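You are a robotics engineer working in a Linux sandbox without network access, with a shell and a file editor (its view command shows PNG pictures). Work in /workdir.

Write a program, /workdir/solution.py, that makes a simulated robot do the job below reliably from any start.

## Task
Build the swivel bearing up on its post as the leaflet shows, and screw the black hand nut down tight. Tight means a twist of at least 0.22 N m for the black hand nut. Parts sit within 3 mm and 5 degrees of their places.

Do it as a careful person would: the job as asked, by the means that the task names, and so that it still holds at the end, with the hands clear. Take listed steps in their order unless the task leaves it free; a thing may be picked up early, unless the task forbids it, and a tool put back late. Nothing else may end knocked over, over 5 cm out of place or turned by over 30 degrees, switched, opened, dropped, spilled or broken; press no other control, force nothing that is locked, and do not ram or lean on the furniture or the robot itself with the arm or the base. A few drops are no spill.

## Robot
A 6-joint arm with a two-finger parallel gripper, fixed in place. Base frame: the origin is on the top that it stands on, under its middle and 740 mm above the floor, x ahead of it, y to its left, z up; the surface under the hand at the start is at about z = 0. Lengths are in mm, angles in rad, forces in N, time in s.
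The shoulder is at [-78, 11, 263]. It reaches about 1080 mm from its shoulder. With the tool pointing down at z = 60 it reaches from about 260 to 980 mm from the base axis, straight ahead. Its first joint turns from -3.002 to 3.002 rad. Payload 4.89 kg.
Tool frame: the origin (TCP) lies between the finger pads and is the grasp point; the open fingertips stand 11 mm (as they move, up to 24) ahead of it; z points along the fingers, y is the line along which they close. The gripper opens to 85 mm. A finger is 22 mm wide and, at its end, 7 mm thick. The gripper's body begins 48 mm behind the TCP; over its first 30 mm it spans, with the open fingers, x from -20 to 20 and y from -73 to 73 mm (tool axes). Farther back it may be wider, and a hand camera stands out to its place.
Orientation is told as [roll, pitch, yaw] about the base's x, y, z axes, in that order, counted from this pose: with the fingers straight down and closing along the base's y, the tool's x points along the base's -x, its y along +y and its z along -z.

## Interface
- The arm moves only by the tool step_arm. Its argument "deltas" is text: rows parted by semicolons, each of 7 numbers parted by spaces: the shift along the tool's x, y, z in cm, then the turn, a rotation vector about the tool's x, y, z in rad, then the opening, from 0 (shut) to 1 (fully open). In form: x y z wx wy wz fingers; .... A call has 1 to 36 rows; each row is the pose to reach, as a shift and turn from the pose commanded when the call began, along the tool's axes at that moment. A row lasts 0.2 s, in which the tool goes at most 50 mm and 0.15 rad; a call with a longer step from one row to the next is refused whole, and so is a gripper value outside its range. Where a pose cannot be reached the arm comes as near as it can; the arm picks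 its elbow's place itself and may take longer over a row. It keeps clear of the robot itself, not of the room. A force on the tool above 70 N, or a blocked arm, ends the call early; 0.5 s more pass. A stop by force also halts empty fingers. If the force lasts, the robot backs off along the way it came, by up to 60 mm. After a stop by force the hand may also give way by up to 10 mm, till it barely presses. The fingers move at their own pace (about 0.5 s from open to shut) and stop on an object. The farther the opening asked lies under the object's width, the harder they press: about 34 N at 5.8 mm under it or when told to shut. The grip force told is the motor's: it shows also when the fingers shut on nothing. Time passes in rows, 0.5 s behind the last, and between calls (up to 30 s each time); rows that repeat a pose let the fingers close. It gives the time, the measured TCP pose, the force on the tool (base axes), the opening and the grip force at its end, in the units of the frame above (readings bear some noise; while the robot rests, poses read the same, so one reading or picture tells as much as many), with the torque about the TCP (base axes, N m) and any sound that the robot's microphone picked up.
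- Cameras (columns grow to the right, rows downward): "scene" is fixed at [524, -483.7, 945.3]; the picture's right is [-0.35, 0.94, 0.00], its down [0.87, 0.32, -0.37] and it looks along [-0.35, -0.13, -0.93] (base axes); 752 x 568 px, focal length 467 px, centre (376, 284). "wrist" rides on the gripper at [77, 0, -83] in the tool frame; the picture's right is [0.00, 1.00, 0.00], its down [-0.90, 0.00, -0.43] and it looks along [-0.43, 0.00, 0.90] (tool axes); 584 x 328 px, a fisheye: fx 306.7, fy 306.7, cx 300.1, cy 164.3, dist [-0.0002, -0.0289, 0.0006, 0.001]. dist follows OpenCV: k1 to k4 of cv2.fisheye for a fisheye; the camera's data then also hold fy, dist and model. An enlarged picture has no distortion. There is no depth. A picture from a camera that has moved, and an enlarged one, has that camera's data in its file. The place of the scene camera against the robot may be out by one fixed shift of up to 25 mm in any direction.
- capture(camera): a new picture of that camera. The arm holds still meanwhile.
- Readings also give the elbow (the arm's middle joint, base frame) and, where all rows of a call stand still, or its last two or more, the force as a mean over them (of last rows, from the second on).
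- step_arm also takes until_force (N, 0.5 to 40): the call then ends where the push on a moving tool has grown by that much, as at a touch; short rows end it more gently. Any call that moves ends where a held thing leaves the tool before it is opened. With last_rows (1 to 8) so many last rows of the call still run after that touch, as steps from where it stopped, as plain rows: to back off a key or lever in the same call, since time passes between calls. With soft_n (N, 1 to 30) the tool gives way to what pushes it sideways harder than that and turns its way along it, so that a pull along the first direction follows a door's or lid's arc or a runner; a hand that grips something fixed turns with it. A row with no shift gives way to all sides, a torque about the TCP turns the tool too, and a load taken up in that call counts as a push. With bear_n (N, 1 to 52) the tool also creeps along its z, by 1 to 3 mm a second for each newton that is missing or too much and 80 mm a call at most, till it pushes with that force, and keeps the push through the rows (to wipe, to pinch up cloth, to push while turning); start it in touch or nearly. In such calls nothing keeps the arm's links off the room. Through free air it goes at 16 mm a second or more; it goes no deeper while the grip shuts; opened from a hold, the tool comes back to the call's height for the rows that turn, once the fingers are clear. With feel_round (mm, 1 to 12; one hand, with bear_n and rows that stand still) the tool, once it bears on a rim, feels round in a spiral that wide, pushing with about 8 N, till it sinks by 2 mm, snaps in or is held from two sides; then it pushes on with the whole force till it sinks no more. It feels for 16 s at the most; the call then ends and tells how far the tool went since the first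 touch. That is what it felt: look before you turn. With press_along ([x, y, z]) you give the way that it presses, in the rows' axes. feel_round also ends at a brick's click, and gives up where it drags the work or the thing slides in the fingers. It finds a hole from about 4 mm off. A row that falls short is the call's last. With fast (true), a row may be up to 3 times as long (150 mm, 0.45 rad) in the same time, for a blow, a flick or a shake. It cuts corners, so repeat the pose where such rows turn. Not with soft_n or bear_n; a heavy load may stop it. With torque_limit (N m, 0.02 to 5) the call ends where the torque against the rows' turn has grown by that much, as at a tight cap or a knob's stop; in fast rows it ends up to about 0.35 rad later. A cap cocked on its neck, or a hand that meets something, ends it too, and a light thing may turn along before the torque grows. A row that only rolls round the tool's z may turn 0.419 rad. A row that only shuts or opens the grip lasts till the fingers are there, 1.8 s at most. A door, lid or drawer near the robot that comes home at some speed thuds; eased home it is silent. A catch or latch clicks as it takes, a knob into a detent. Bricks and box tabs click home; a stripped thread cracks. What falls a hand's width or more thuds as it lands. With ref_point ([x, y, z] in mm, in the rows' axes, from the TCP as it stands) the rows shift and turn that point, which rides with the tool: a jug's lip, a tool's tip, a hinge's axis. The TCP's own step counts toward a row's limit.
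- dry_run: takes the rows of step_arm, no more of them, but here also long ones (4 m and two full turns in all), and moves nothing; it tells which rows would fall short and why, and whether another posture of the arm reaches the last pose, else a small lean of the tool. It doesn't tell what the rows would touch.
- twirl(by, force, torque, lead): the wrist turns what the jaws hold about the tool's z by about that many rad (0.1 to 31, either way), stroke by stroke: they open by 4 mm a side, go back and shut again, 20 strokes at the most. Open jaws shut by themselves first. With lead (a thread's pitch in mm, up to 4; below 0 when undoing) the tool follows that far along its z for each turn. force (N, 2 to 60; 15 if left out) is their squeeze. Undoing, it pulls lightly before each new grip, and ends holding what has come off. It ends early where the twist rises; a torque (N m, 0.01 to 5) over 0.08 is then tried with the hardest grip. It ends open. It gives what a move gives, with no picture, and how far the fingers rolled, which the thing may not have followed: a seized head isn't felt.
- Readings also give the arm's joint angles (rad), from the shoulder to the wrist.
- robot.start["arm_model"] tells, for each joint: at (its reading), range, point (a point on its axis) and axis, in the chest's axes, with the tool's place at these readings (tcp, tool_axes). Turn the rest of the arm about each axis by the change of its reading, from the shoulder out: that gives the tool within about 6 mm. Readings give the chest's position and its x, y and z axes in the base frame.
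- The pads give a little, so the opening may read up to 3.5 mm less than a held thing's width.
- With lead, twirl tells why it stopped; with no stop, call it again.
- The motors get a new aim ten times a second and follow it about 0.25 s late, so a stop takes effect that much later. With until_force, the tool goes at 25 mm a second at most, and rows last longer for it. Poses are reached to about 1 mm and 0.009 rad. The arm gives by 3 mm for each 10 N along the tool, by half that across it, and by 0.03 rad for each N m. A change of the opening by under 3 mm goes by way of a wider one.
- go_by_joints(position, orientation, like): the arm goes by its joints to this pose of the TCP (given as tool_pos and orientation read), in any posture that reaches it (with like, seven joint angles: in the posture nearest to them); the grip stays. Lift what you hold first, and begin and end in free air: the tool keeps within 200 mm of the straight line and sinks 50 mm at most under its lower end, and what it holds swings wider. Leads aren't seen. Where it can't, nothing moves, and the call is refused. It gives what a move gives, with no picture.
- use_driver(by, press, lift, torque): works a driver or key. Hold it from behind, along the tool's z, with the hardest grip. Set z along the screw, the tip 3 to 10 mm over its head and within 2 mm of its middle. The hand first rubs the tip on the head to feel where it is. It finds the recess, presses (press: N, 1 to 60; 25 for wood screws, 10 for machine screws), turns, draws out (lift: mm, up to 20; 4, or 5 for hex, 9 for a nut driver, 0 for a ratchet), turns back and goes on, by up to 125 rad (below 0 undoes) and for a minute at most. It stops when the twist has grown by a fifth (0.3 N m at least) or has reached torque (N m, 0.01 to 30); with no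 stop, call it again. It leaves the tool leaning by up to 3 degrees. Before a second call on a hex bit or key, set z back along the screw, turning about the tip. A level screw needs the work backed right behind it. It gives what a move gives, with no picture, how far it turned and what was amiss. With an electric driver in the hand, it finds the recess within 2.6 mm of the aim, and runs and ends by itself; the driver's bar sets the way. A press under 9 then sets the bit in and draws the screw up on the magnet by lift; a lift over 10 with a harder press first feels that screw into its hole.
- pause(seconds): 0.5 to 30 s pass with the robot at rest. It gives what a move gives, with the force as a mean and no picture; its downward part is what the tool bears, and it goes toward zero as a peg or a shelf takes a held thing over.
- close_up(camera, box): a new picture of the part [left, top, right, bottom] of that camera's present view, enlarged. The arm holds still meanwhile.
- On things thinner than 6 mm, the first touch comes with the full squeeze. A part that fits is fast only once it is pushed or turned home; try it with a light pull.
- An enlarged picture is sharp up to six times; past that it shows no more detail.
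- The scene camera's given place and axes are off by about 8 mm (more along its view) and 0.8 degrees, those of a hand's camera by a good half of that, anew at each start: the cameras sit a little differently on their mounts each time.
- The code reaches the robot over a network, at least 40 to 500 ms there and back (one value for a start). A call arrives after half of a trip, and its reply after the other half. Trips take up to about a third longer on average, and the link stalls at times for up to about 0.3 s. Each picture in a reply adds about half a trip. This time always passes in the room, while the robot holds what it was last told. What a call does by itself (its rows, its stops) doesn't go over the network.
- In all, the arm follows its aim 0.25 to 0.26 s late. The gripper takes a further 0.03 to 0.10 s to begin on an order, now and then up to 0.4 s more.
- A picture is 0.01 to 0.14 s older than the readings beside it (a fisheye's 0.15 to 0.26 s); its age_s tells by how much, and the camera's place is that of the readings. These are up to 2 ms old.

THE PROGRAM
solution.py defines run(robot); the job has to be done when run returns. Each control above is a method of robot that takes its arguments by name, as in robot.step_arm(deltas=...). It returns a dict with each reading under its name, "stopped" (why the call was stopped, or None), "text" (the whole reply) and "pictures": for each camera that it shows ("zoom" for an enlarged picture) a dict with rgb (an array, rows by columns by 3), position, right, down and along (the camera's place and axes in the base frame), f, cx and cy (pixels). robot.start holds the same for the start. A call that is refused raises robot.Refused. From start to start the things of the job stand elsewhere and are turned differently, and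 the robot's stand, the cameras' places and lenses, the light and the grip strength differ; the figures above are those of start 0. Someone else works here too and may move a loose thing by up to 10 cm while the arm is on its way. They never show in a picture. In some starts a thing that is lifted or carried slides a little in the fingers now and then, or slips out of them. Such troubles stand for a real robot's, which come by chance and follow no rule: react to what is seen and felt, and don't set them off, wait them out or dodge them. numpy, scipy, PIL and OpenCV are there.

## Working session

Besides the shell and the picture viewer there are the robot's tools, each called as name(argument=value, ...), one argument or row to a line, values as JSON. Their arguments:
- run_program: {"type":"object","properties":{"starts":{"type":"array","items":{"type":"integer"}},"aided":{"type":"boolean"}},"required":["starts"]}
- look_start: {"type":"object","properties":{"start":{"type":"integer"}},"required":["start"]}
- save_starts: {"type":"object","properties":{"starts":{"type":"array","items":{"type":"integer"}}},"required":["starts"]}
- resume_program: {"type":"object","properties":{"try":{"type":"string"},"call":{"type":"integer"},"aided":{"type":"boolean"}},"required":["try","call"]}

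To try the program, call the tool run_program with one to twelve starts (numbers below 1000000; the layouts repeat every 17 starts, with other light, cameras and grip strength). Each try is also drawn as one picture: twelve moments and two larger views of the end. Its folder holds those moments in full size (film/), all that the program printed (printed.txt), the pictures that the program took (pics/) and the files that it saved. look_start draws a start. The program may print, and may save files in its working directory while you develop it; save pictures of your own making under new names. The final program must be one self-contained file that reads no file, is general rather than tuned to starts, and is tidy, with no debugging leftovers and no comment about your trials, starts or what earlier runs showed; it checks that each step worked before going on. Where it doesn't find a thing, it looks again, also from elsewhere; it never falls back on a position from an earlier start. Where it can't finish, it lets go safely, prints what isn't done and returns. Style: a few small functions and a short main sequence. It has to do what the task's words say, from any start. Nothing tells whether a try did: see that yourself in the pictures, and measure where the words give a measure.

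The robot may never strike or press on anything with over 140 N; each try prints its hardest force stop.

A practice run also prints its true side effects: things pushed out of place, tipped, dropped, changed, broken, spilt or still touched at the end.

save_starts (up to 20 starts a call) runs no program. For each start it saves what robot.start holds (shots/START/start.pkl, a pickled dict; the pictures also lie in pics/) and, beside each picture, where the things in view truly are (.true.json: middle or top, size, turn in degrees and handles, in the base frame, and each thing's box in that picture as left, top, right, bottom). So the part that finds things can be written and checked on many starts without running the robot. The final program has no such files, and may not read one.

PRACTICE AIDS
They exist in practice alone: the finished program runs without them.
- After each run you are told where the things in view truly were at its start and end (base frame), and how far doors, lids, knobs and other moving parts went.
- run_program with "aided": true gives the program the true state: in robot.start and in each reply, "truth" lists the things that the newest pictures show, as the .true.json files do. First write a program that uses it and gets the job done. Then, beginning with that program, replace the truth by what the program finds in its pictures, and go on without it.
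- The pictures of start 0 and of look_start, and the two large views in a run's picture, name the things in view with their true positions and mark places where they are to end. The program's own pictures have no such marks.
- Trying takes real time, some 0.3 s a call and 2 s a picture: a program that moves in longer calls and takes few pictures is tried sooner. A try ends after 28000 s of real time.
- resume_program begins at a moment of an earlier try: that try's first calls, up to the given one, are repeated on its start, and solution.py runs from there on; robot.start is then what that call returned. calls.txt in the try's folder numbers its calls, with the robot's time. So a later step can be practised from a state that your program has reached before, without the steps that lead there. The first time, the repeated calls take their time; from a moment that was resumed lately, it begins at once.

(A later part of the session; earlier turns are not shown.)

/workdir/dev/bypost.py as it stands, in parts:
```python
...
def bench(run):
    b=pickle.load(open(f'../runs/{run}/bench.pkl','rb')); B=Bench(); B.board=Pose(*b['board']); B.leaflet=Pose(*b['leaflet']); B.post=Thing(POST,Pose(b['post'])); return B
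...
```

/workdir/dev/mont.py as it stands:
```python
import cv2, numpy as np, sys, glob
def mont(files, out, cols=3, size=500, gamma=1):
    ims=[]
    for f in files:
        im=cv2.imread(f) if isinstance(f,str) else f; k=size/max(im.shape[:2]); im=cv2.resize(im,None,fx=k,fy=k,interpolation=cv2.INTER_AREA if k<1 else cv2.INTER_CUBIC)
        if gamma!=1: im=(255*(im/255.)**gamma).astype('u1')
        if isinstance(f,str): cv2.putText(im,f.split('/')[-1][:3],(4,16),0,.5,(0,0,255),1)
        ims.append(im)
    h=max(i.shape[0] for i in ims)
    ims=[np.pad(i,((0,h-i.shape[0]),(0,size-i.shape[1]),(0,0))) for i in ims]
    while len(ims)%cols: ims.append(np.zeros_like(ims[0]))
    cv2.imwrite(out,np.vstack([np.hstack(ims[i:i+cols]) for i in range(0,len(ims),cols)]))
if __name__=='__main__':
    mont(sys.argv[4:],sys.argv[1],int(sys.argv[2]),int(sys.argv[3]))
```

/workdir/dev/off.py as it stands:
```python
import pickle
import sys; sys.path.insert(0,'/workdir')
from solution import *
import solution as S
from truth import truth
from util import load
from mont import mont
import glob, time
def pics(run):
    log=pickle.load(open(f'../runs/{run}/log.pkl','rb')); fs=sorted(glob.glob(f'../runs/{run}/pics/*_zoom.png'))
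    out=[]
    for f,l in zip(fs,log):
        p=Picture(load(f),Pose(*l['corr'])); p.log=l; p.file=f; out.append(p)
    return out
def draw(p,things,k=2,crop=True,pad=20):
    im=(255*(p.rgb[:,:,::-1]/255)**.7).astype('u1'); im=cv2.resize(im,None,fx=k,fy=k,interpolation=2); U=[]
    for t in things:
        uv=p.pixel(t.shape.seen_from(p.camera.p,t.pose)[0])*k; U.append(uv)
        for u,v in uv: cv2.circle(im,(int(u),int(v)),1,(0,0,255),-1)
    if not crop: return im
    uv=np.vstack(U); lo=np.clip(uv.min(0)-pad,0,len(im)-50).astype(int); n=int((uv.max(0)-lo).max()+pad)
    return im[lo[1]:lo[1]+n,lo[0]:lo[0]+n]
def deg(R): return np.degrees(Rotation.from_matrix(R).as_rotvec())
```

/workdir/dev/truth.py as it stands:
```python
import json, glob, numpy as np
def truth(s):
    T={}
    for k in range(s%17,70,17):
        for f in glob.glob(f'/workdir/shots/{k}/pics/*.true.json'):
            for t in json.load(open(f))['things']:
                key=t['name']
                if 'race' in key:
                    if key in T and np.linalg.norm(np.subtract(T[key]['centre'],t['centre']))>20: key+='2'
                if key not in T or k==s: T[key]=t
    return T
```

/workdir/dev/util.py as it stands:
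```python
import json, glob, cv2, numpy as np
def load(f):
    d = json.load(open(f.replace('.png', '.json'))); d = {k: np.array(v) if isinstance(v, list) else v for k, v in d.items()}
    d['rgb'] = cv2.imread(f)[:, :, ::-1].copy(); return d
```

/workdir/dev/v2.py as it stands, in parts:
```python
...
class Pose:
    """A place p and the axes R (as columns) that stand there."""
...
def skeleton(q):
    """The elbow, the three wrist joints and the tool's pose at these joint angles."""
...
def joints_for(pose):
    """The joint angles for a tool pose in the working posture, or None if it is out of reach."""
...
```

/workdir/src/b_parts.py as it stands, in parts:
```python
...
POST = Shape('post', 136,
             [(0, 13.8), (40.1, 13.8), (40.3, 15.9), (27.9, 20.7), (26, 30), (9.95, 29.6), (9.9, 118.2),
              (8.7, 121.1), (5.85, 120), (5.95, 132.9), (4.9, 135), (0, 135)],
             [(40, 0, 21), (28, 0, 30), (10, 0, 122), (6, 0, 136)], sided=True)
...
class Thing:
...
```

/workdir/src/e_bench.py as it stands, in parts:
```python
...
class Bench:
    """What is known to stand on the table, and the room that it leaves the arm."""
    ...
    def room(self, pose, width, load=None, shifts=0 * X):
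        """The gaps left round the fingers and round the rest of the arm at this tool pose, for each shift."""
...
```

```bash
cd /workdir; grep -n "" runs/043_start1/notes.txt | grep -A8 -B4 "passed its limit" | cut -c1-220; cd dev; cat > t.py <<'E'
from off import *
P=pics('043_start1')
b=pickle.load(open('../runs/043_start1/bench.pkl','rb')); B=Bench(); B.board=Pose(*b['board']); B.leaflet=Pose(*b['leaflet']); B.post=Thing(POST,Pose(b['post']))
print('leaflet',B.leaflet.p,deg(B.leaflet.R))
for k in (95,96,97):
    l=P[k-1].log; tool=Pose(*l['tool']); q=joints_for(tool); print(k,l['call'],tool.p.round(),tool.axis.round(2),q.round(2),[np.round(x) for x in skeleton(q)[:4]],B.room(tool,40), [(t['centre']) for t in l['truth'] if 'leaflet' in t['name']])
mont([P[k-1].file for k in (80,81,84,95,96,97)],'/tmp/m.png',3,450)
E
python3 t.py; sed -n '455,475p' ../runs/043_start1/calls.txt | tr '\n' ';'
```

```text
126:95   ring 0.93 8.22
127:95   near 0.56 [631.6 -219.9 30.3] lean 90 err [-1.4 0.1 -0.7] true lean 90 vs 0.56 [0.00 0.00 0.00] 0.0
128:95   grip 39.40 [0.4 -0.2 1.3] tilt 0.78 pitch 0.79 [-0.30 0.80 0.60]
129:96   hand 0.83 [467.2 -260.3 176.8] lean 2 err [-0.80 0.66 0.83] true lean 1 vs 1.00 [1.3 0.1 -0.3] 1.7
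130:96   stop stopped in row 4: the force on the tool passed its limit at 80 N (the  [500.0 -272.3 165.7] [-10.1 -1.8 -3.3] 41.00
131:96   set down None
132:97   on post 0.85 [0.56 0.31 -0.10] 1.06
133:98 black hand nut 0.63 [527.8 -258.9 33.9] lean 12 err [-1.2 0.1 -1.1] true lean 169
134:99   ring 0.91 7.47
135:99   near 0.60 [527.9 -258.9 33.9] lean 168 err [-1.1 0.1 -1.1] true lean 169 vs 0.60 [0.00 0.00 0.00] 180.0
136:100   ring -0.71 7.47
137:100   near 0.59 [527.4 -258.8 33.0] lean 168 err [-1.6 0.2 -2.0] true lean 169 vs 0.59 [0.00 0.00 0.00] 0.0
138:100   grip 38.80 [1.2 -0.6 1.4] tilt 0.58 pitch 2.75 [3.9 -1.3 4.0]
leaflet [ 551.73927803 -451.63852096    0.        ] [  -0.           -0.         -179.77081688]
95 466 [ 606. -276.   92.] [ 0.31  0.63 -0.71] [-0.95  0.68  1.72  1.96  0.9  -2.17] [array([ 220., -213.,  594.]), array([ 374., -429.,  305.]), array([ 477., -356.,  305.]), array([ 530., -429.,  262.])] [56.10373955 56.45227232] [[552.0, -550.0, 133.0]]
96 475 [ 468. -273.  190.] [-0.01  0.7  -0.71] [-1.05  0.45  1.7   1.45  1.22  0.38] [array([ 159., -158.,  645.]), array([ 322., -441.,  428.]), array([ 432., -377.,  428.]), array([ 470., -443.,  362.])] [24.03818485 56.2985566 ] [[552.0, -550.0, 133.0]]
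97 485 [ 468. -348.  260.] [-0.07  0.6  -0.8 ] [-1.07  0.45  1.47  1.31  1.34  2.09] [array([ 156., -160.,  645.]), array([ 334., -482.,  511.]), array([ 445., -421.,  511.]), array([ 484., -493.,  453.])] [119.0291271  141.20731354] [[552.0, -550.0, 133.0]]
455 1238.3 s step_arm;456 1240.5 s step_arm;457 1242.0 s step_arm;458 1242.5 s dry_run;459 1245.2 s step_arm;460 1245.5 s close_up;461 1249.2 s dry_run;462 1255.3 s step_arm;463 1255.5 s close_up;464 1260.7 s dry_run;465 1268.2 s step_arm;466 1268.4 s close_up;467 1271.0 s dry_run;468 1272.3 s step_arm;469 1276.8 s step_arm;470 1278.1 s step_arm;471 1279.8 s step_arm;472 1281.9 s step_arm;473 1282.3 s dry_run;474 1289.0 s step_arm;475 1289.2 s close_up;
```

View /tmp/m.png

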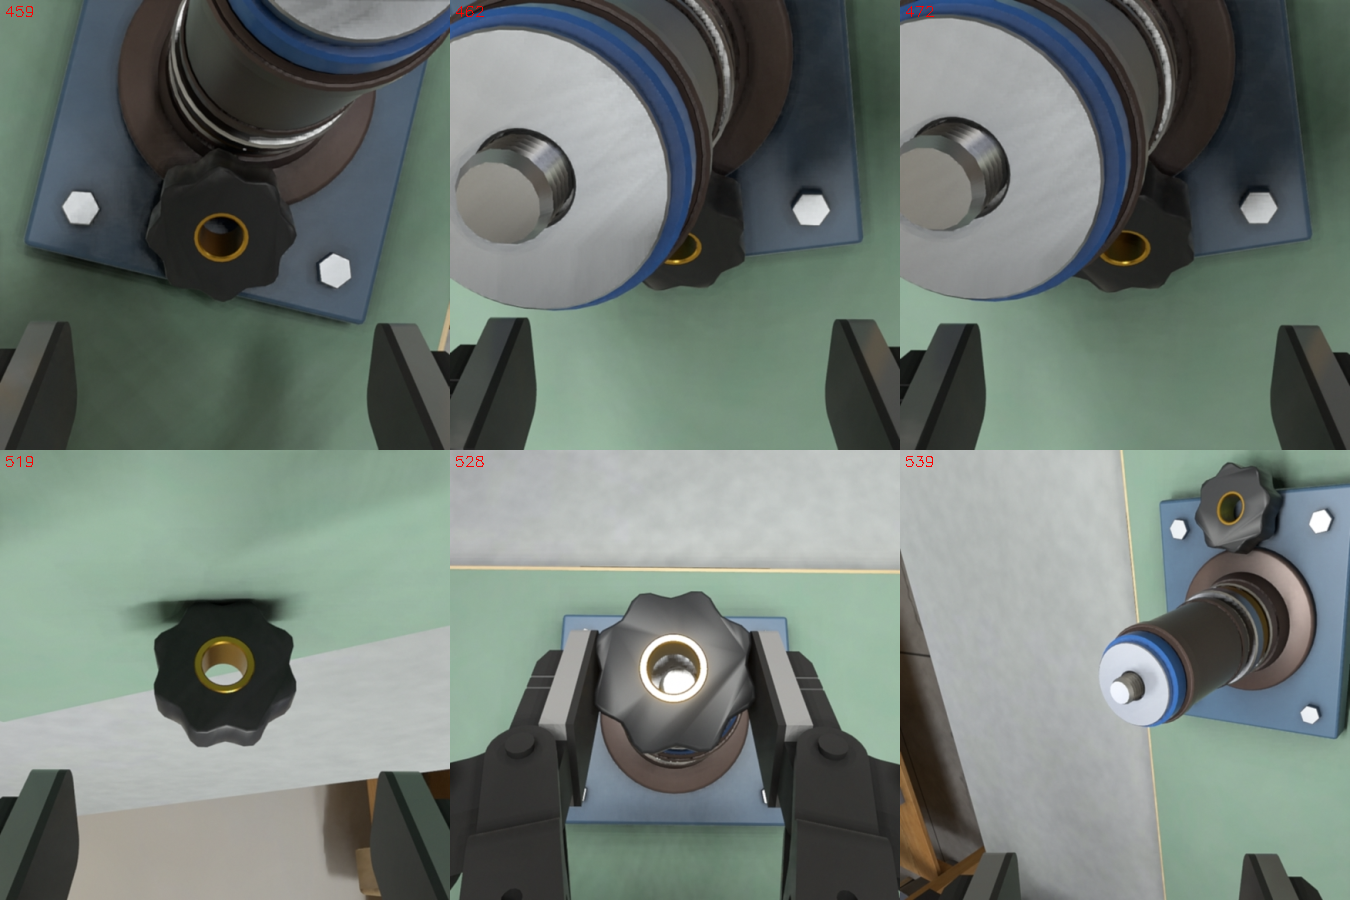

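```bash
cd /workdir/src; ls -la; wc -l *.py; cat build.sh; cat a_geometry.py b_parts.py
```

```text
total 104
drwxr-xr-x  2 agent agent  4096 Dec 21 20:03 .
drwxr-xr-x 10 agent agent  4096 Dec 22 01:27 ..
-rw-r--r--  1 agent agent  3424 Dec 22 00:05 a_geometry.py
-rw-r--r--  1 agent agent  6206 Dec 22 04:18 b_parts.py
-rwxr-xr-x  1 agent agent   247 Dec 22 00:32 build.sh
-rw-r--r--  1 agent agent 14051 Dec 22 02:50 c_vision.py
-rw-r--r--  1 agent agent  8204 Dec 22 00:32 d_arm.py
-rw-r--r--  1 agent agent  5067 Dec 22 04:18 e_bench.py
-rw-r--r--  1 agent agent   281 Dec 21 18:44 ed.py
-rw-r--r--  1 agent agent 10190 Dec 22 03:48 f_look.py
-rw-r--r--  1 agent agent 10558 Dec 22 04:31 g_handle.py
-rw-r--r--  1 agent agent  5809 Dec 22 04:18 h_main.py
-rw-r--r--  1 agent agent  6920 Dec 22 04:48 z_debug.py
  114 a_geometry.py
  117 b_parts.py
  263 c_vision.py
  168 d_arm.py
   93 e_bench.py
    4 ed.py
  187 f_look.py
  207 g_handle.py
  139 h_main.py
  140 z_debug.py
 1432 total
#!/bin/bash
cd /workdir/src
if [ "$1" = final ]; then cat [a-y]_*.py | grep -v '# dbg$' | sed -e :a -e '/^\n*$/{$d;N;ba' -e '}' > ../solution.py; else cat [a-z]_*.py > ../solution.py; fi
python -m py_compile ../solution.py && wc -l ../solution.py
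"""Builds the swivel bearing on its post and screws the hand nut down.

Lengths are in mm, angles in rad, forces in N. All things are found with the
wrist camera, by fitting their known outlines to the edges in its pictures.
"""
import re
from functools import lru_cache
from itertools import islice, product

import cv2
import numpy as np
from scipy import fft
from scipy.spatial.transform import Rotation

X, Y, Z = np.eye(3)
MAT, PLATE, POST_TOP, STAND_TOP = 11.0, 25.0, 147.0, 20.0  # heights over the table
LEAD = 1.75  # the thread's pitch
TORQUE, TIGHT = 0.6, 0.45  # N m: peak twists asked for and accepted; the steady twist is about half


class Stuck(Exception):
    """A step could not be done."""


# ---------------------------------------------------------------- geometry

def norm(v):
    return np.sqrt((v * v).sum(-1))


def unit(v):
    return v / (norm(v)[..., None] + 1e-12)


def turn(vector):
    return cv2.Rodrigues(np.asarray(vector, float))[0]


def angle(a, b):
    """The angle between two directions, or between two sets of axes."""
    cos = a @ b if a.ndim == 1 else (np.sum(a * b) - 1) / 2
    return np.arccos(np.clip(cos, -1, 1))


def toward(axis):
    """The shortest turn that takes the vertical to this axis."""
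    return turn(unit(np.cross(Z, axis) + 1e-9 * X) * angle(Z, axis))


def circle(count):
    return np.arange(count) * 2 * np.pi / count


def spokes(count):
    """Level directions, evenly spread."""
    return np.outer(np.cos(circle(count)), X) + np.outer(np.sin(circle(count)), Y)


def grid(half, step):
    """A level square of points round the origin; rows grow with y."""
    ticks = np.arange(-int(half / step), int(half / step) + 1) * step
    return ticks[None, :, None] * X + ticks[:, None, None] * Y


class Pose:
    """A place p and the axes R (as columns) that stand there."""

    def __init__(self, p=(0, 0, 0), R=np.eye(3)):
        self.p, self.R, self.axis = np.asarray(p, float), R, R[:, 2]

    def __call__(self, points):
        return np.asarray(points) @ self.R.T + self.p

    def __matmul__(self, other):
        return Pose(self(other.p), self.R @ other.R)

    def __add__(self, shift):
        return Pose(self.p + shift, self.R)

    def local(self, points):
        return (points - self.p) @ self.R

    def inverse(self):
        return Pose(-self.p @ self.R, self.R.T)

    def turned(self, vector):
        return Pose(self.p, turn(vector) @ self.R)


def line(start, end, step=40.0):
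    """Poses along a straight way, without its first one."""
    twist = Rotation.from_matrix(end.R @ start.R.T).as_rotvec()
    count = int(max(norm(end.p - start.p) / step, norm(twist) / 0.13)) + 1
    return [start.turned(twist * k) + (end.p - start.p) * k
            for k in np.arange(1, count + 1) / count]


def on_level(eye, point, height):
    """Where the line of sight through a point has this height."""
    return point + (eye - point) * (height - point[2]) / (eye - point)[2]


def box_distance(points, middle, half):
    over = np.abs(points - middle) - half
    return norm(np.maximum(over, 0)) + np.minimum(over.max(-1), 0)


def drum_distance(points, radius, low, high):
    """Distance from an upright cylinder round the origin."""
    out = norm(points[..., :2]) - radius
    over = np.maximum(low - points[..., 2], points[..., 2] - high)
    return np.where((out > 0) & (over > 0), np.hypot(out, over), np.maximum(out, over))


# --------------------------------------------------------------- the parts

class Shape:
    """A round part, with its origin at half its height.

    outline: the (radius, height) corners of its section.
    drums: (radius, low, high) cylinders that enclose it.
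    band: the cylinder on which it is gripped.
    sided: whether it matters which end is up. lobes: their depth on its rim.
    """

    def __init__(self, name, height, outline, drums, band=(0, 0, 0), sided=False, lobes=0.0):
        self.name, self.sided, self.lobes = name, sided, lobes
        self.half = height / 2
        self.outline = np.array(outline, float) - [0, self.half]
        self.drums = [(r, low - self.half, high - self.half) for r, low, high in drums]
        self.width, self.band = 2 * band[0], np.outer(np.linspace(*band[1:], 25) - self.half, Z)
        self.size, self.bore = norm(self.outline).max() + lobes, self.outline[:, 0].min()
        solid = np.zeros((1600, 500), np.uint8)
        cv2.fillPoly(solid, [np.int32(np.round((self.outline + [0, 100]) * 8))], 1)
        self.solid = cv2.erode(solid, np.ones((3, 3)))

    def unhidden(self, points, eye):
        depths = np.r_[0.5, 1, 1.6, 2.4, 3.4, np.arange(5, 60, 2.5), np.arange(60, 140, 6)]
        way = points[:, None] + unit(eye - points)[:, None] * depths[:, None]
        rows = np.clip((way[..., 2] + 100) * 8 + 0.5, 0, 1599).astype(int)
        columns = np.clip(norm(way[..., :2]) * 8 + 0.5, 0, 499).astype(int)
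        return ~self.solid[rows, columns].any(1)

    @lru_cache(maxsize=None)
    def aspect(self, degrees, distance):
        """Edge points, their directions and face points as seen from the side of +x."""
        eye = turn(Y * np.radians(degrees)) @ Z * distance
        points, directions, faces = [], [], []
        for (r, z), (r2, z2) in zip(self.outline, np.roll(self.outline, -1, 0)):
            out = spokes(int(4.2 * r) + 1)
            if r > 0:
                points.append(r * out + z * Z)
                directions.append(np.cross(Z, out))
            if np.hypot(r2 - r, z2 - z) > 3:
                faces.append(out[::3] * (r + r2) / 2 + Z * (z + z2) / 2)
            if abs(r2 - r) < 0.3 and z2 - z > 2 and eye[0] > r + 1:
                for side in (-1, 1):
                    flank = turn(Z * side * np.arccos(r / eye[0])) @ X * r
                    points.append(flank + np.outer(np.arange(z + 0.7, z2, 1.2), Z))
                    directions.append(0 * points[-1] + Z)
        points, directions, faces = map(np.vstack, (points, directions, faces))
        seen = self.unhidden(points, eye)
        return points[seen], directions[seen], faces[self.unhidden(faces, eye)]

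    def seen_from(self, eye, pose):
        """Edge points, their normals across the line of sight, and face points."""
        own = pose.local(eye)
        distance = 1.2 ** round(np.log(norm(own)) / np.log(1.2))
        aspect = self.aspect(2 * round(np.degrees(angle(unit(own), Z)) / 2), distance)
        spin = turn(Z * np.arctan2(own[1], own[0]))
        points, directions, faces = (a @ spin.T for a in aspect)
        if self.lobes:
            out = unit(points * (X + Y)) * (norm(points[:, :2]) > 15)[:, None]
            phase = 8 * np.arctan2(points[:, 1:2], points[:, :1])
            points = points + self.lobes * np.cos(phase) * out
            directions = directions - 0.42 * self.lobes * np.sin(phase) * out * (directions[:, 2:] == 0)
        points = pose(points)
        return points, unit(np.cross(eye - points, directions @ pose.R.T)), pose(faces)

    def foot(self, pose):
        """The height of its lowest point."""
        rise, spread = pose.axis[2], norm(pose.axis[:2])
        return pose.p[2] + min(min(low * rise, high * rise) - r * spread for r, low, high in self.drums)


POST = Shape('post', 136,
             [(0, 13.8), (40.1, 13.8), (40.3, 15.9), (27.9, 20.7), (26, 30), (9.95, 29.6), (9.9, 118.2),
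              (8.7, 121.1), (5.85, 120), (5.95, 132.9), (4.9, 135), (0, 135)],
             [(40, 0, 21), (28, 0, 30), (10, 0, 122), (6, 0, 136)], sided=True)
RACE = Shape('steel race', 8,
             [(10.4, 0.6), (25, 0.6), (25, 7.1), (24.1, 8), (11.2, 8), (10.4, 7.1)],
             [(25, 0, 8)], (25, 0, 8))
CAGE = Shape('brass ball cage', 9,
             [(10.4, 1.3), (23.9, 1.3), (23.9, 7.8), (23.4, 8.4), (10.8, 8.4), (10.4, 7.8)],
             [(24, 0, 9)], (24, 1, 8))
WHITE = Shape('white lower bush', 20,
              [(10.4, 0.5), (21, 0.6), (21, 2.9), (14, 3.7), (14, 19), (13.2, 20), (11.1, 20), (10.4, 19.1)],
              [(21, 0, 5.5), (14, 0, 20)], (14, 5, 20), sided=True)
HUB = Shape('brown hub', 56,
            [(14.3, 1.2), (15.4, 0), (20.4, 0), (22.35, 0.8), (22.35, 5.8), (21, 6.2), (21, 49.8),
             (22.35, 50.2), (22.35, 55.2), (20.4, 56), (15.4, 56), (14.3, 54.8)],
            [(22.3, 0, 56)], (22.3, 0, 56))
LYING_HUB = Shape('brown hub', 44.6,  # as the fingers meet it when they take it by its ends
                  [(0, 0), (28, 0), (28, 44.6), (0, 44.6)], [(28, 0, 44.6)], (28, 22, 40), sided=True)
BLUE = Shape('blue upper bush', 24,
             [(10.4, 0.8), (14, 0.8), (14, 16), (21, 17), (21, 23.3), (20.1, 24), (11.1, 24), (10.4, 23.4)],
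             [(14, 0, 16), (21, 16, 24)], (21, 16, 24), sided=True)
WASHER = Shape('washer', 3,
               [(6.5, 0.3), (19, 0.3), (19, 2.6), (18.6, 3), (6.9, 3), (6.5, 2.6)],
               [(19, 0, 3)], (19, -1.5, 3))
NUT = Shape('black hand nut', 16,
            [(6.2, 0), (7.4, 0), (19.2, 0), (19.2, 15.5), (8.1, 15.9), (6.2, 15.9)],
            [(20, 0, 16)], (20, 4, 16), sided=True, lobes=1.2)

# The leaflet's order, and the height of each part's middle in its place.
STACK = [(RACE, 45), (CAGE, 53.5), (RACE, 62), (WHITE, 76), (HUB, 97.5), (BLUE, 121.5),
         (WASHER, 135), (NUT, 144.5)]


class Thing:
    def __init__(self, shape, pose, score=1.0):
        self.shape, self.pose, self.score = shape, pose, score

    def turned_over(self):
        return Thing(self.shape, self.pose @ Pose(R=turn(np.pi * X)), self.score)

    def distance(self, points):
        own = self.pose.local(points)
        return np.min([drum_distance(own, *drum) for drum in self.shape.drums], 0)
```

```bash
cd /workdir/src; cat c_vision.py d_arm.py
```

```text
# ------------------------------------------------------------------ vision

class Picture:
    def __init__(self, data, correction=Pose()):
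        self.given = Pose(data['position'], np.column_stack([data[k] for k in ('right', 'down', 'along')]))
        self.camera = self.given @ correction
        self.f, self.centre, self.lens = data['f'], [data['cx'], data['cy']], data.get('dist')
        self.rgb = np.float32(data['rgb'])
        self.soft = cv2.GaussianBlur(255 * (self.rgb / 255) ** 0.7, (0, 0), 1.0)

    def pixel(self, points):
        own = self.camera.local(points)
        if self.lens is None:
            return own[..., :2] / np.maximum(own[..., 2:], 1) * self.f + self.centre
        t = np.arctan2(norm(own[..., :2]), own[..., 2])[..., None]
        bent = t * np.polyval([*self.lens[::-1], 1], t * t)
        return unit(own[..., :2]) * bent * self.f + self.centre

    def shows(self, points):
        pixels = self.pixel(points)
        return ((pixels > 1) & (pixels < np.array(self.rgb.shape[1::-1]) - 1)).all(-1)

    def sample(self, image, points):
        pixels = np.float32(np.clip(self.pixel(points) - 0.5, -9, 9999))
        return cv2.remap(image, pixels, None, cv2.INTER_LINEAR, borderMode=cv2.BORDER_REPLICATE)

    def grain(self, point):
        """The size of a pixel at this point."""
        return norm(point - self.camera.p) / self.f

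    def edge_field(self, points, step):
        """Edge directions on a grid of points, as complex doubled angles of length 0 to 1."""
        blur = max(0.3, 0.4 * step / self.grain(points.mean((0, 1))))
        patch = self.sample(cv2.GaussianBlur(self.soft, (0, 0), blur), points)
        field = ((cv2.Sobel(patch, -1, 1, 0) + 1j * cv2.Sobel(patch, -1, 0, 1)) ** 2).sum(2) / 64
        return field / (abs(field) + 60) * self.shows(points)


def matches(field, pattern_for, options):
    """For each option's pattern, best first: its score, its shift from the field's middle, the option."""
    size = [fft.next_fast_len(len(field))] * 2
    spectrum, found = fft.fft2(np.complex64(field), size), []
    for option in options:
        pattern = np.complex64(pattern_for(option))
        span = len(field) - len(pattern) + 1
        scores = fft.ifft2(spectrum * fft.fft2(pattern, size).conj()).real[:span, :span]
        row, column = divmod(scores.argmax(), span)
        found.append((scores.max(), (column * X + row * Y) - (span // 2) * (X + Y), option))
    return sorted(found, key=lambda match: -match[0])


def search(picture, shape, middle, axes, reach):
    """The likeliest poses with one of these sets of axes, shifted across the view by up to reach."""
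    eye, half = picture.camera.p, int(1.15 * shape.size)
    sight = Pose(middle, toward(unit(eye - middle)))

    def outline(R):
        points, normals, _ = shape.seen_from(eye, Pose(middle, R))
        own, normals = sight.local(points), normals @ sight.R
        cells = own[:, :2] / (1 - own[:, 2:] / norm(eye - middle))
        columns, rows = np.clip(np.round(cells).astype(int) + half, 0, 2 * half).T
        pattern = np.zeros((2 * half + 1, 2 * half + 1), complex)
        pattern[rows, columns] = (normals[:, 0] + 1j * normals[:, 1]) ** 2
        return pattern / abs(pattern).sum() - (pattern != 0) * pattern.sum() / abs(pattern).sum() ** 2
    found = matches(picture.edge_field(sight(grid(half + reach, 1)), 1), outline, axes)
    unlike = [match for match in found[4:] if angle(match[2][:, 2], found[0][2][:, 2]) > 0.6]
    upright = [match for match in found[4:] if match[2][2, 2] > 0.8]
    chosen = found[:4] + unlike[:2] + upright[:2]
    return [Thing(shape, Pose(sight(shift), R)) for score, shift, R in chosen if score > 0.2]


def edge_offsets(picture, points, normals, reach):
    """How far along its normal each point's nearest edge lies, and its weight (0 to 1)."""
    step = max(0.7 * picture.grain(points[0]), 0.12)
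    ticks = np.arange(-int(reach / step) - 3, int(reach / step) + 4) * step
    values = picture.sample(picture.soft, points[:, None] + normals[:, None] * ticks[:, None])
    slope = norm(values[:, 2:] - values[:, :-2])
    inner, ticks = slope[:, 1:-1], ticks[2:-2]
    peak = (inner >= slope[:, 2:]) & (inner > slope[:, :-2]) & (inner > 2.5)
    each = np.arange(len(points))
    k = (peak * np.sqrt(inner) * np.exp(-1.5 * (ticks / reach) ** 2)).argmax(1)
    before, top, after = slope[each, k], slope[each, k + 1], slope[each, k + 2]
    offset = ticks[k] + step * 0.5 * (before - after) / np.minimum(before - 2 * top + after, -1e-6)
    offset = np.where(peak[each, k], offset, 0)
    weight = peak[each, k] * np.minimum(top / 10, 1) / (1 + (offset / (0.4 * reach)) ** 2)
    return offset, weight * picture.shows(points)


FREE = (0.1, 0.1, 0.1, 100, 100, 100)
UPRIGHT = (0.1, 0.1, 1e5, 1e8, 1e8, 100)


def refine(pictures, thing, stiffness=FREE, keep=None, calibrate=False):
    """Fits a thing's pose to the pictures' edges; with calibrate, the camera's mount too.

    stiffness holds back shifts and turns about the thing's own axes; keep picks the edge points.
    """
    pose = thing.pose
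    brake = np.diag([*stiffness, *([0.1] * 3 + [1e4] * 3 if calibrate else [1e14] * 6)])
    for reach in (3, 2.5, 2, 1.5, 1.5, 1, 1, 0.8, 0.8):
        normal, pull = brake.copy(), np.zeros(12)
        for picture in pictures:
            camera = picture.camera
            points, normals, _ = thing.shape.seen_from(camera.p, pose)
            offset, weight = edge_offsets(picture, points, normals, reach)
            weight = weight * keep(points) if keep else weight
            slopes = np.hstack([normals @ pose.R, np.cross(points - pose.p, normals) @ pose.R,
                                -normals @ camera.R, -np.cross(points - camera.p, normals) @ camera.R])
            normal += slopes.T @ (slopes * weight[:, None])
            pull += slopes.T @ (weight * offset)
        change = np.linalg.solve(normal, pull)
        pose = pose @ Pose(change[:3], turn(change[3:6]))
        for picture in pictures if calibrate else []:
            picture.camera = picture.camera @ Pose(change[6:9], turn(change[9:]))
    return Thing(thing.shape, pose, np.mean([rate(p, thing.shape, pose, keep) for p in pictures]))


def rate(picture, shape, pose, keep=None):
    """How well a part at this pose explains the picture (0 to 1): bore and rim, in all directions."""
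    points, normals, _ = shape.seen_from(picture.camera.p, pose)
    offset, weight = edge_offsets(picture, points, normals, 1.2)
    along = unit(np.cross(normals, picture.camera.p - points))
    steps = np.stack([normals, -normals, along, -along], 1) * 0.8 * picture.grain(pose.p)
    values = picture.sample(picture.soft, (points + normals * offset[:, None])[:, None] + steps)
    across, lengthwise = norm(values[:, ::2] - values[:, 1::2]).T ** 2
    kept = (keep(points) if keep else np.ones(len(points))) + 1e-9
    weight = weight * kept * np.maximum(across - lengthwise, 0) / (across + lengthwise + 1e-6)
    in_bore = norm(pose.local(points)[:, :2]) < shape.bore + 2
    bore, rim = ((weight[k].sum() + 9 * weight.sum() / kept.sum()) / (kept[k].sum() + 9) for k in (in_bore, ~in_bore))
    share = weight / (weight.sum() + 1e-6)
    parallel = abs(share @ (normals @ picture.camera.R @ [1, 1j, 0]) ** 2)
    one_sided = norm((share - kept / kept.sum()) @ unit(picture.pixel(points) - picture.pixel(pose.p)))
    return np.sqrt(bore * rim) * (1 - parallel ** 2 - 2 * one_sided ** 2)


def looks_like(picture, shape, pose):
    """Whether the faces have the part's colour, and show balls only on the cage."""
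    faces = shape.seen_from(picture.camera.p, pose)[2]
    r, g, b = picture.sample(picture.rgb, faces[None])[0].T + 3
    around = picture.sample(picture.rgb, (pose.p + 1.5 * shape.size * spokes(24))[None])[0] + 3
    dark = np.mean(r + g + b < 0.75 * np.percentile(around.sum(1), 70))
    top = shape.half * np.sign(pose.local(picture.camera.p)[2])
    track = picture.sample(picture.soft, pose(17.3 * spokes(60) + top * Z)[None])[0]
    balls = norm(abs(np.exp(10j * circle(60)) @ track)) / 60
    blue = np.percentile(b / r, 60)
    checks = {NUT: dark > 0.45, HUB: dark > 0.45, RACE: balls < 8, CAGE: balls > 4}
    return blue > 1.3 if shape is BLUE else blue < 1.7 and checks.get(shape, True)


def brass_radius(picture, pose):
    """The radius of the brass ring on the face that the nut shows, measured across the view."""
    eye, radii = pose.local(picture.camera.p), np.arange(6.8, 10, 0.05)
    out = spokes(48) @ turn(Z * np.arctan2(eye[1], eye[0])).T
    points = out[np.r_[8:17, 32:41], None] * radii[:, None] + NUT.half * np.sign(eye[2]) * Z
    colours = picture.sample(picture.soft, pose(points))
    edges = radii[3:][norm(colours[:, 6:] - colours[:, :-6]).argmax(1)]
    return np.median(edges[:9] + edges[9:]) / 2


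def top_told(picture, nut, earlier):
    """The nut with its axis through its top, which has the wider ring; as earlier if it is seen edge on."""
    facing = unit(nut.pose.local(picture.camera.p))[2]
    say('  ring', facing, brass_radius(picture, nut.pose))  # dbg
    agrees = facing * (brass_radius(picture, nut.pose) - 7.75) if abs(facing) > 0.3 else nut.pose.axis @ earlier.pose.axis
    return nut if agrees > 0 else nut.turned_over()


@lru_cache(maxsize=None)
def leanings(shape, most=np.pi):
    """Sets of axes that the part may have, leaning by at most so much."""
    most = min(most, np.pi if shape.sided else 1.7)
    axes = [toward(turn(Z * t) @ turn(Y * lean) @ Z)
            for lean in np.arange(0, most + 0.01, np.pi / 14)
            for t in circle(int(28 * np.sin(lean)) + 1)]
    return np.array([R @ turn(Z * spin) for R in axes for spin in ((0, 0.26, 0.52) if shape.lobes else (0,))])


def fits(pictures, guesses, **options):
    """Fits of these guesses, and of the best ones again after a slight tilt, since double edges mislead."""
    first = sorted((refine(pictures, guess, **options) for guess in guesses), key=lambda thing: -thing.score)
    seeds = dict.fromkeys(first[:1] + [t for t in first if t.pose.axis[2] > 0.8][:1])
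    return first + [refine(pictures, Thing(t.shape, t.pose @ Pose(R=turn(0.14 * way))), **options)
                    for t in seeds if t.score > 0.25 for way in spokes(5)]


def locate(picture, shape, middle, axes, reach, **options):
    return best(fits([picture], search(picture, shape, middle, axes, reach), **options))


def best(things, least=0.25):
    return max((t for t in things if t and t.score > least), key=lambda thing: thing.score, default=None)


def round_spots(picture, middle, radius):
    """Places near the table where edges run in all directions, the clearest first."""
    points = grid(1.3 * radius, 1.5) + middle
    field = picture.edge_field(points, 1.5)
    disc = np.float32(norm(grid(28, 1.5)) < 28)
    disc /= disc.sum()
    total, *parts = (cv2.filter2D(part, -1, disc) for part in (abs(field), field.real, field.imag))
    strength = total - np.hypot(*parts)
    strength = cv2.GaussianBlur(strength, (0, 0), 4)
    peak = (strength == cv2.dilate(strength, np.ones((17, 17)))) & (strength > 0.06)
    return points[peak][np.argsort(-strength[peak])]


def likeliest(picture, things, highest=31):
    """The best of these fits that looks right and could rest so; upright ones are likelier."""
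    things = [Thing(t.shape, t.pose, t.score * (0.85 if t.shape.sided and t.pose.axis[2] < 0.7 else 1))
              for t in things if -0.045 * norm(t.pose.p - picture.camera.p) < t.shape.foot(t.pose) < highest]
    return best(t for t in things if t.score > 0.25 and looks_like(picture, t.shape, t.pose))


def identify(picture, spot, shapes, wanted=None):
    """The part of these shapes that fits best at a spot, or None; the wanted one may lie any way up."""
    guesses = [search(picture, shape, on_level(picture.camera.p, spot, min(shape.half, 22) + 9),
                      leanings(shape, np.pi if shape in (HUB, wanted) else 0.7), 24) for shape in shapes]
    return likeliest(picture, fits([picture], sum(guesses, [])))


def find_pattern(picture, feature, pattern, around, reach, yaws, step):
    """Where a level pattern, up to 700 across, best matches a feature of the colours."""
    points = grid(350 + reach, step) + around
    field = feature(*(picture.sample(picture.rgb, points) + 3).transpose(2, 0, 1)) * picture.shows(points)

    def cells(R):
        values = pattern(*(grid(350, step) @ R)[..., :2].transpose(2, 0, 1))
        return values / abs(values).sum()
    score, shift, R = matches(field, cells, [turn(Z * yaw) for yaw in yaws])[0]
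    return score, Pose(around + shift * step, R)


def find_board(picture, around, reach, yaws, step):
    """The green board; its y runs from the post's side to the leaflet's."""
    def green(r, g, b):
        return np.clip((np.log(g * g / (r * b)) - 0.17) / 0.06, -1, 1) * (b < 1.1 * g) - (b >= 1.1 * g)

    def board(x, y):
        edge = np.maximum(abs(x) - 296, abs(y) - 121)
        plate = (abs(x) < 65) & (abs(y + 35) < 55)
        return np.clip(-edge / step, -1, 1) * (edge < 25) - 2.0 * plate
    return find_pattern(picture, green, board, around * (X + Y) + MAT * Z, reach, yaws, step)


def find_leaflet(picture, board):
    """The middle of the leaflet's foot line; its y runs away from the board."""
    def cream(r, g, b):
        return np.log(r) + 2 * np.log(r / b)

    def paper(r, g, b):
        return np.clip(cream(r, g, b) - table, 0, 0.3)

    def foot(x, y):
        sheet = (abs(x) < 210) & (y > 0) & (y < 15)
        beside = (abs(x) < 260) & (y > -21) & (y < 15) & ~sheet
        return sheet / sheet.sum() - beside / beside.sum()
    behind = picture.sample(picture.rgb, board(np.linspace([[-300, 142, -MAT]], [[300, 142, -MAT]], 40)))
    table = np.median(cream(*(behind + 3).T))
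    yaws = np.arctan2(board.R[1, 0], board.R[0, 0]) + np.arange(-0.15, 0.15, 0.015)
    found = [find_pattern(picture, paper, foot, board([x, 185, -MAT]), 50, yaws, 3) for x in (-180, -90, 0, 90, 180)]
    return max(found, key=lambda match: match[0])[1]


# ----------------------------------------------------------------- the arm

DOWN = np.diag([-1.0, 1.0, -1.0])
SHOULDER = np.array([60.0, 0.0, 263.0])
LOWEST = np.array([-2.9, -1.6, 0.15, -1.1, 0.45, -3.0])
HIGHEST = np.array([2.9, 1.9, 2.82, 4.7, 2.7, 3.0])
SIGHT = unit(np.array([-0.28, 0.0, 0.96]))  # a line of sight clear of the fingers, in the tool's axes


def skeleton(q):
    """The elbow, the three wrist joints and the tool's pose at these joint angles."""
    out, side = turn(Z * q[0]).T[:2]
    elbow = SHOULDER + 7 * side + 425 * (np.sin(q[1]) * out + np.cos(q[1]) * Z)
    first = elbow + 392 * (np.sin(q[1] + q[2]) * out + np.cos(q[1] + q[2]) * Z)
    pitch = q[1] + q[2] - q[3]
    link = np.cos(pitch) * out - np.sin(pitch) * Z
    second = first + 127 * side
    third = second + 100 * link
    z = np.cos(q[4]) * side - np.sin(q[4]) * np.cross(link, side)
    x = -np.cos(q[5]) * link - np.sin(q[5]) * np.cross(z, link)
    return elbow, first, second, third, Pose(third + 242 * z, np.column_stack([x, np.cross(z, x), z]))


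def joints_for(pose):
    """The joint angles for a tool pose in the working posture, or None if it is out of reach."""
    z, x = pose.axis, pose.R[:, 0]
    third = pose.p - 242 * z - SHOULDER
    if norm(third[:2]) < 170:
        return None
    swing = np.arctan2(third[1], third[0]) - np.arcsin(134 / norm(third[:2]))
    out, side = turn(Z * swing).T[:2]
    pitch = np.arctan2(-z @ out, -z[2])
    link = np.cos(pitch) * out - np.sin(pitch) * Z
    first = third - 100 * link
    cos = ((first @ out) ** 2 + first[2] ** 2 - 425 ** 2 - 392 ** 2) / (2 * 425 * 392)
    bend = np.arccos(np.clip(cos, -1, 1))
    lift = np.arctan2(first @ out, first[2]) - np.arctan2(392 * np.sin(bend), 425 + 392 * cos)
    q = np.array([swing, lift, bend, lift + bend - pitch, angle(z, side),
                  np.arctan2(-x @ np.cross(z, link), -x @ link)])
    return q if (q > LOWEST).all() and (q < HIGHEST).all() else None


def joint_way(start, end):
    """Tool poses along which all joints turn evenly, without the first one."""
    poses = [skeleton(q)[-1] for q in np.linspace(start, end, 13)]
    most = max(max(norm(a.p - b.p) / 42, angle(a.R, b.R) / 0.13) for a, b in zip(poses, poses[1:]))
    return [skeleton(q)[-1] for q in np.linspace(start, end, int(12 * most) + 2)[1:]]


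def fingertip(width):
    """How far the fingertips stand ahead of the TCP at this opening."""
    return 11 + 0.92 * (np.sqrt(57.15 ** 2 - (width / 2 - 4.6) ** 2) - 42.8)


@lru_cache(maxsize=None)
def hand_balls(width):
    """Balls (x, y, z, radius) that cover the hand and its camera, in the tool's frame."""
    pad, tip = width / 2, fingertip(width)
    finger = [(pad, 0), (pad + 7, 0), (pad, 8), (pad, 18), (pad, 28), (pad, 37),
              (pad + 14, 7), (pad + 15, 20), (pad + 17, 33)]
    links = [(pad + 12, tip - 46), (pad + 22, tip - 56), (pad / 2 + 41, -62), (pad / 2 + 40, -84)]
    balls = [(x, s * y, tip - back, 0) for y, back in finger for x in (-11, 0, 11) for s in (-1, 1)]
    balls += [(x, s * y, z, 12) for y, z in links for x in (-9, 9) for s in (-1, 1)]
    balls += [(x, y, z, 13) for x in (-9, 0, 9) for y in (-36, -18, 0, 18, 36) for z in (-58, -76, -94)]
    balls += [(32 * np.cos(t), 32 * np.sin(t), -108, 9) for t in circle(10)]
    balls += [(-47, y, z, 15) for y in (-8, 8) for z in (-92, -110)]
    balls += [(0, 0, -135, 42), (0, 0, -165, 42), (0, 0, -200, 45), (84, 0, -100, 26), (55, 0, -120, 18)]
    return np.array(balls)


class Arm:
    def __init__(self, robot):
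        self.robot, self.opening, self.correction, self.refused = robot, 85.0, Pose(), []
        self.note(robot.start)
        self.wrist = Picture(robot.start['pictures']['wrist'])
        self.mount = self.pose.inverse() @ self.wrist.given

    def note(self, reading):
        """Takes over a reply's readings; returns why the call stopped, if it did."""
        self.pose = Pose(reading['tool_pos'], Rotation.from_euler('xyz', reading['orientation']).as_matrix() @ DOWN)
        self.joints = np.delete(reading['joint angles'], 2)
        self.width = reading['width']
        self.force = np.array(reading['ft_force'])  # dbg
        if reading['stopped']: say('  stop', reading['stopped'][:70], self.pose.p, self.force, self.width)  # dbg
        return reading['stopped']

    def rows(self, poses):
        rows, twist = [], np.zeros(3)
        for step in [self.pose.inverse() @ pose for pose in poses]:
            short = Rotation.from_matrix(step.R).as_rotvec()
            twist = min(short, short - 2 * np.pi * unit(short), key=lambda v: norm(v - twist))
            rows.append([*step.p / 10, *twist, self.opening / 85])
        return ';'.join(' '.join('%.5f' % value for value in row) for row in rows)

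    def follow(self, poses, **options):
        for first in range(0, len(poses), 36):
            stopped = self.note(self.robot.step_arm(deltas=self.rows(poses[first:first + 36]), **options))
            if stopped:
                return stopped

    def move(self, goal):
        return self.follow(line(self.pose, goal) + [goal] * 2)

    def creep(self, goal, force):
        """Moves slowly, and stops at a touch."""
        return self.follow(line(self.pose, goal, 4) + [goal], until_force=force)

    def feel_down(self):
        """Feels round until the held part's bore finds the post, and lets it sink."""
        self.follow([self.pose] * 5, bear_n=5, feel_round=4, press_along=(-Z @ self.pose.R).tolist())

    def holds(self, shape):
        return self.opening < shape.width and -5 < self.width - shape.width < 3

    def set_fingers(self, opening):
        self.opening = opening
        self.follow([self.pose] * 4)

    def twirl(self, by):
        """Turns the held nut; returns the twist at which it stopped, or 0 if it still runs."""
        stopped = self.note(self.robot.twirl(by=by, torque=TORQUE, lead=np.sign(by) * LEAD)) or ''
        self.opening = self.width
        slipped = re.search(r'about ([\d.]+) N m', stopped)
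        return TORQUE if 'torque asked for' in stopped else float(slipped[1]) if slipped else 0.0

    def can_follow(self, poses):
        """Whether the robot itself finds this way in reach and clear of its own body."""
        try:
            text = self.robot.dry_run(deltas=self.rows(poses[::-1][::len(poses) // 36 + 1][::-1]))['text']
        except self.robot.Refused:
            text = 'fall short'
        if 'fall short' in text:
            say('  dry', poses[-1].p, text[25:70])  # dbg
            self.refused = self.refused[-60:] + [poses[-1]]
        return 'fall short' not in text

    def was_refused(self, pose):
        return any(angle(pose.R, old.R) < 0.19 and norm(pose.p - old.p) < 12 for old in self.refused)

    def travel_cost(self, pose):
        q = joints_for(pose)
        return np.inf if q is None else np.abs(q - self.joints) @ [1, 1, 1, 0.5, 0.5, 0.5]

    def capture(self):
        return Picture(self.robot.capture(camera='wrist')['pictures']['wrist'], self.correction)

    def zoom(self, point, radius):
        self.wrist.camera = self.pose @ self.mount @ self.correction
        half = np.clip(radius / self.wrist.grain(point), 45, 150)
        middle = np.clip(self.wrist.pixel(point), half, np.array(self.wrist.rgb.shape[1::-1]) - half)
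        box = [int(v) for v in (*(middle - half), *(middle + half))]
        return Picture(self.robot.close_up(camera='wrist', box=box)['pictures']['zoom'], self.correction)

    def unfold(self):
        """Lifts the hand over everything on the bench, in the working posture."""
        q, wanted = self.joints, joints_for(self.pose)
        if wanted is not None and np.abs(q - wanted).max() < 0.2:
            self.move(self.pose + Z * max(0, 380 - self.pose.p[2]))
            return
        for swing in (q[0], 0.45):
            self.follow(joint_way(self.joints, [swing, -1.1, 0.95, -0.15, np.pi / 2, q[5]]))
        home = [0.45, -0.45, 1.9, 1.45, np.pi / 2, 0]
        goal = skeleton(home)[-1]
        self.note(self.robot.go_by_joints(
            position=goal.p.tolist(), orientation=Rotation.from_matrix(goal.R @ DOWN).as_euler('xyz').tolist(),
            like=np.insert(home, 2, 0).tolist()))
```

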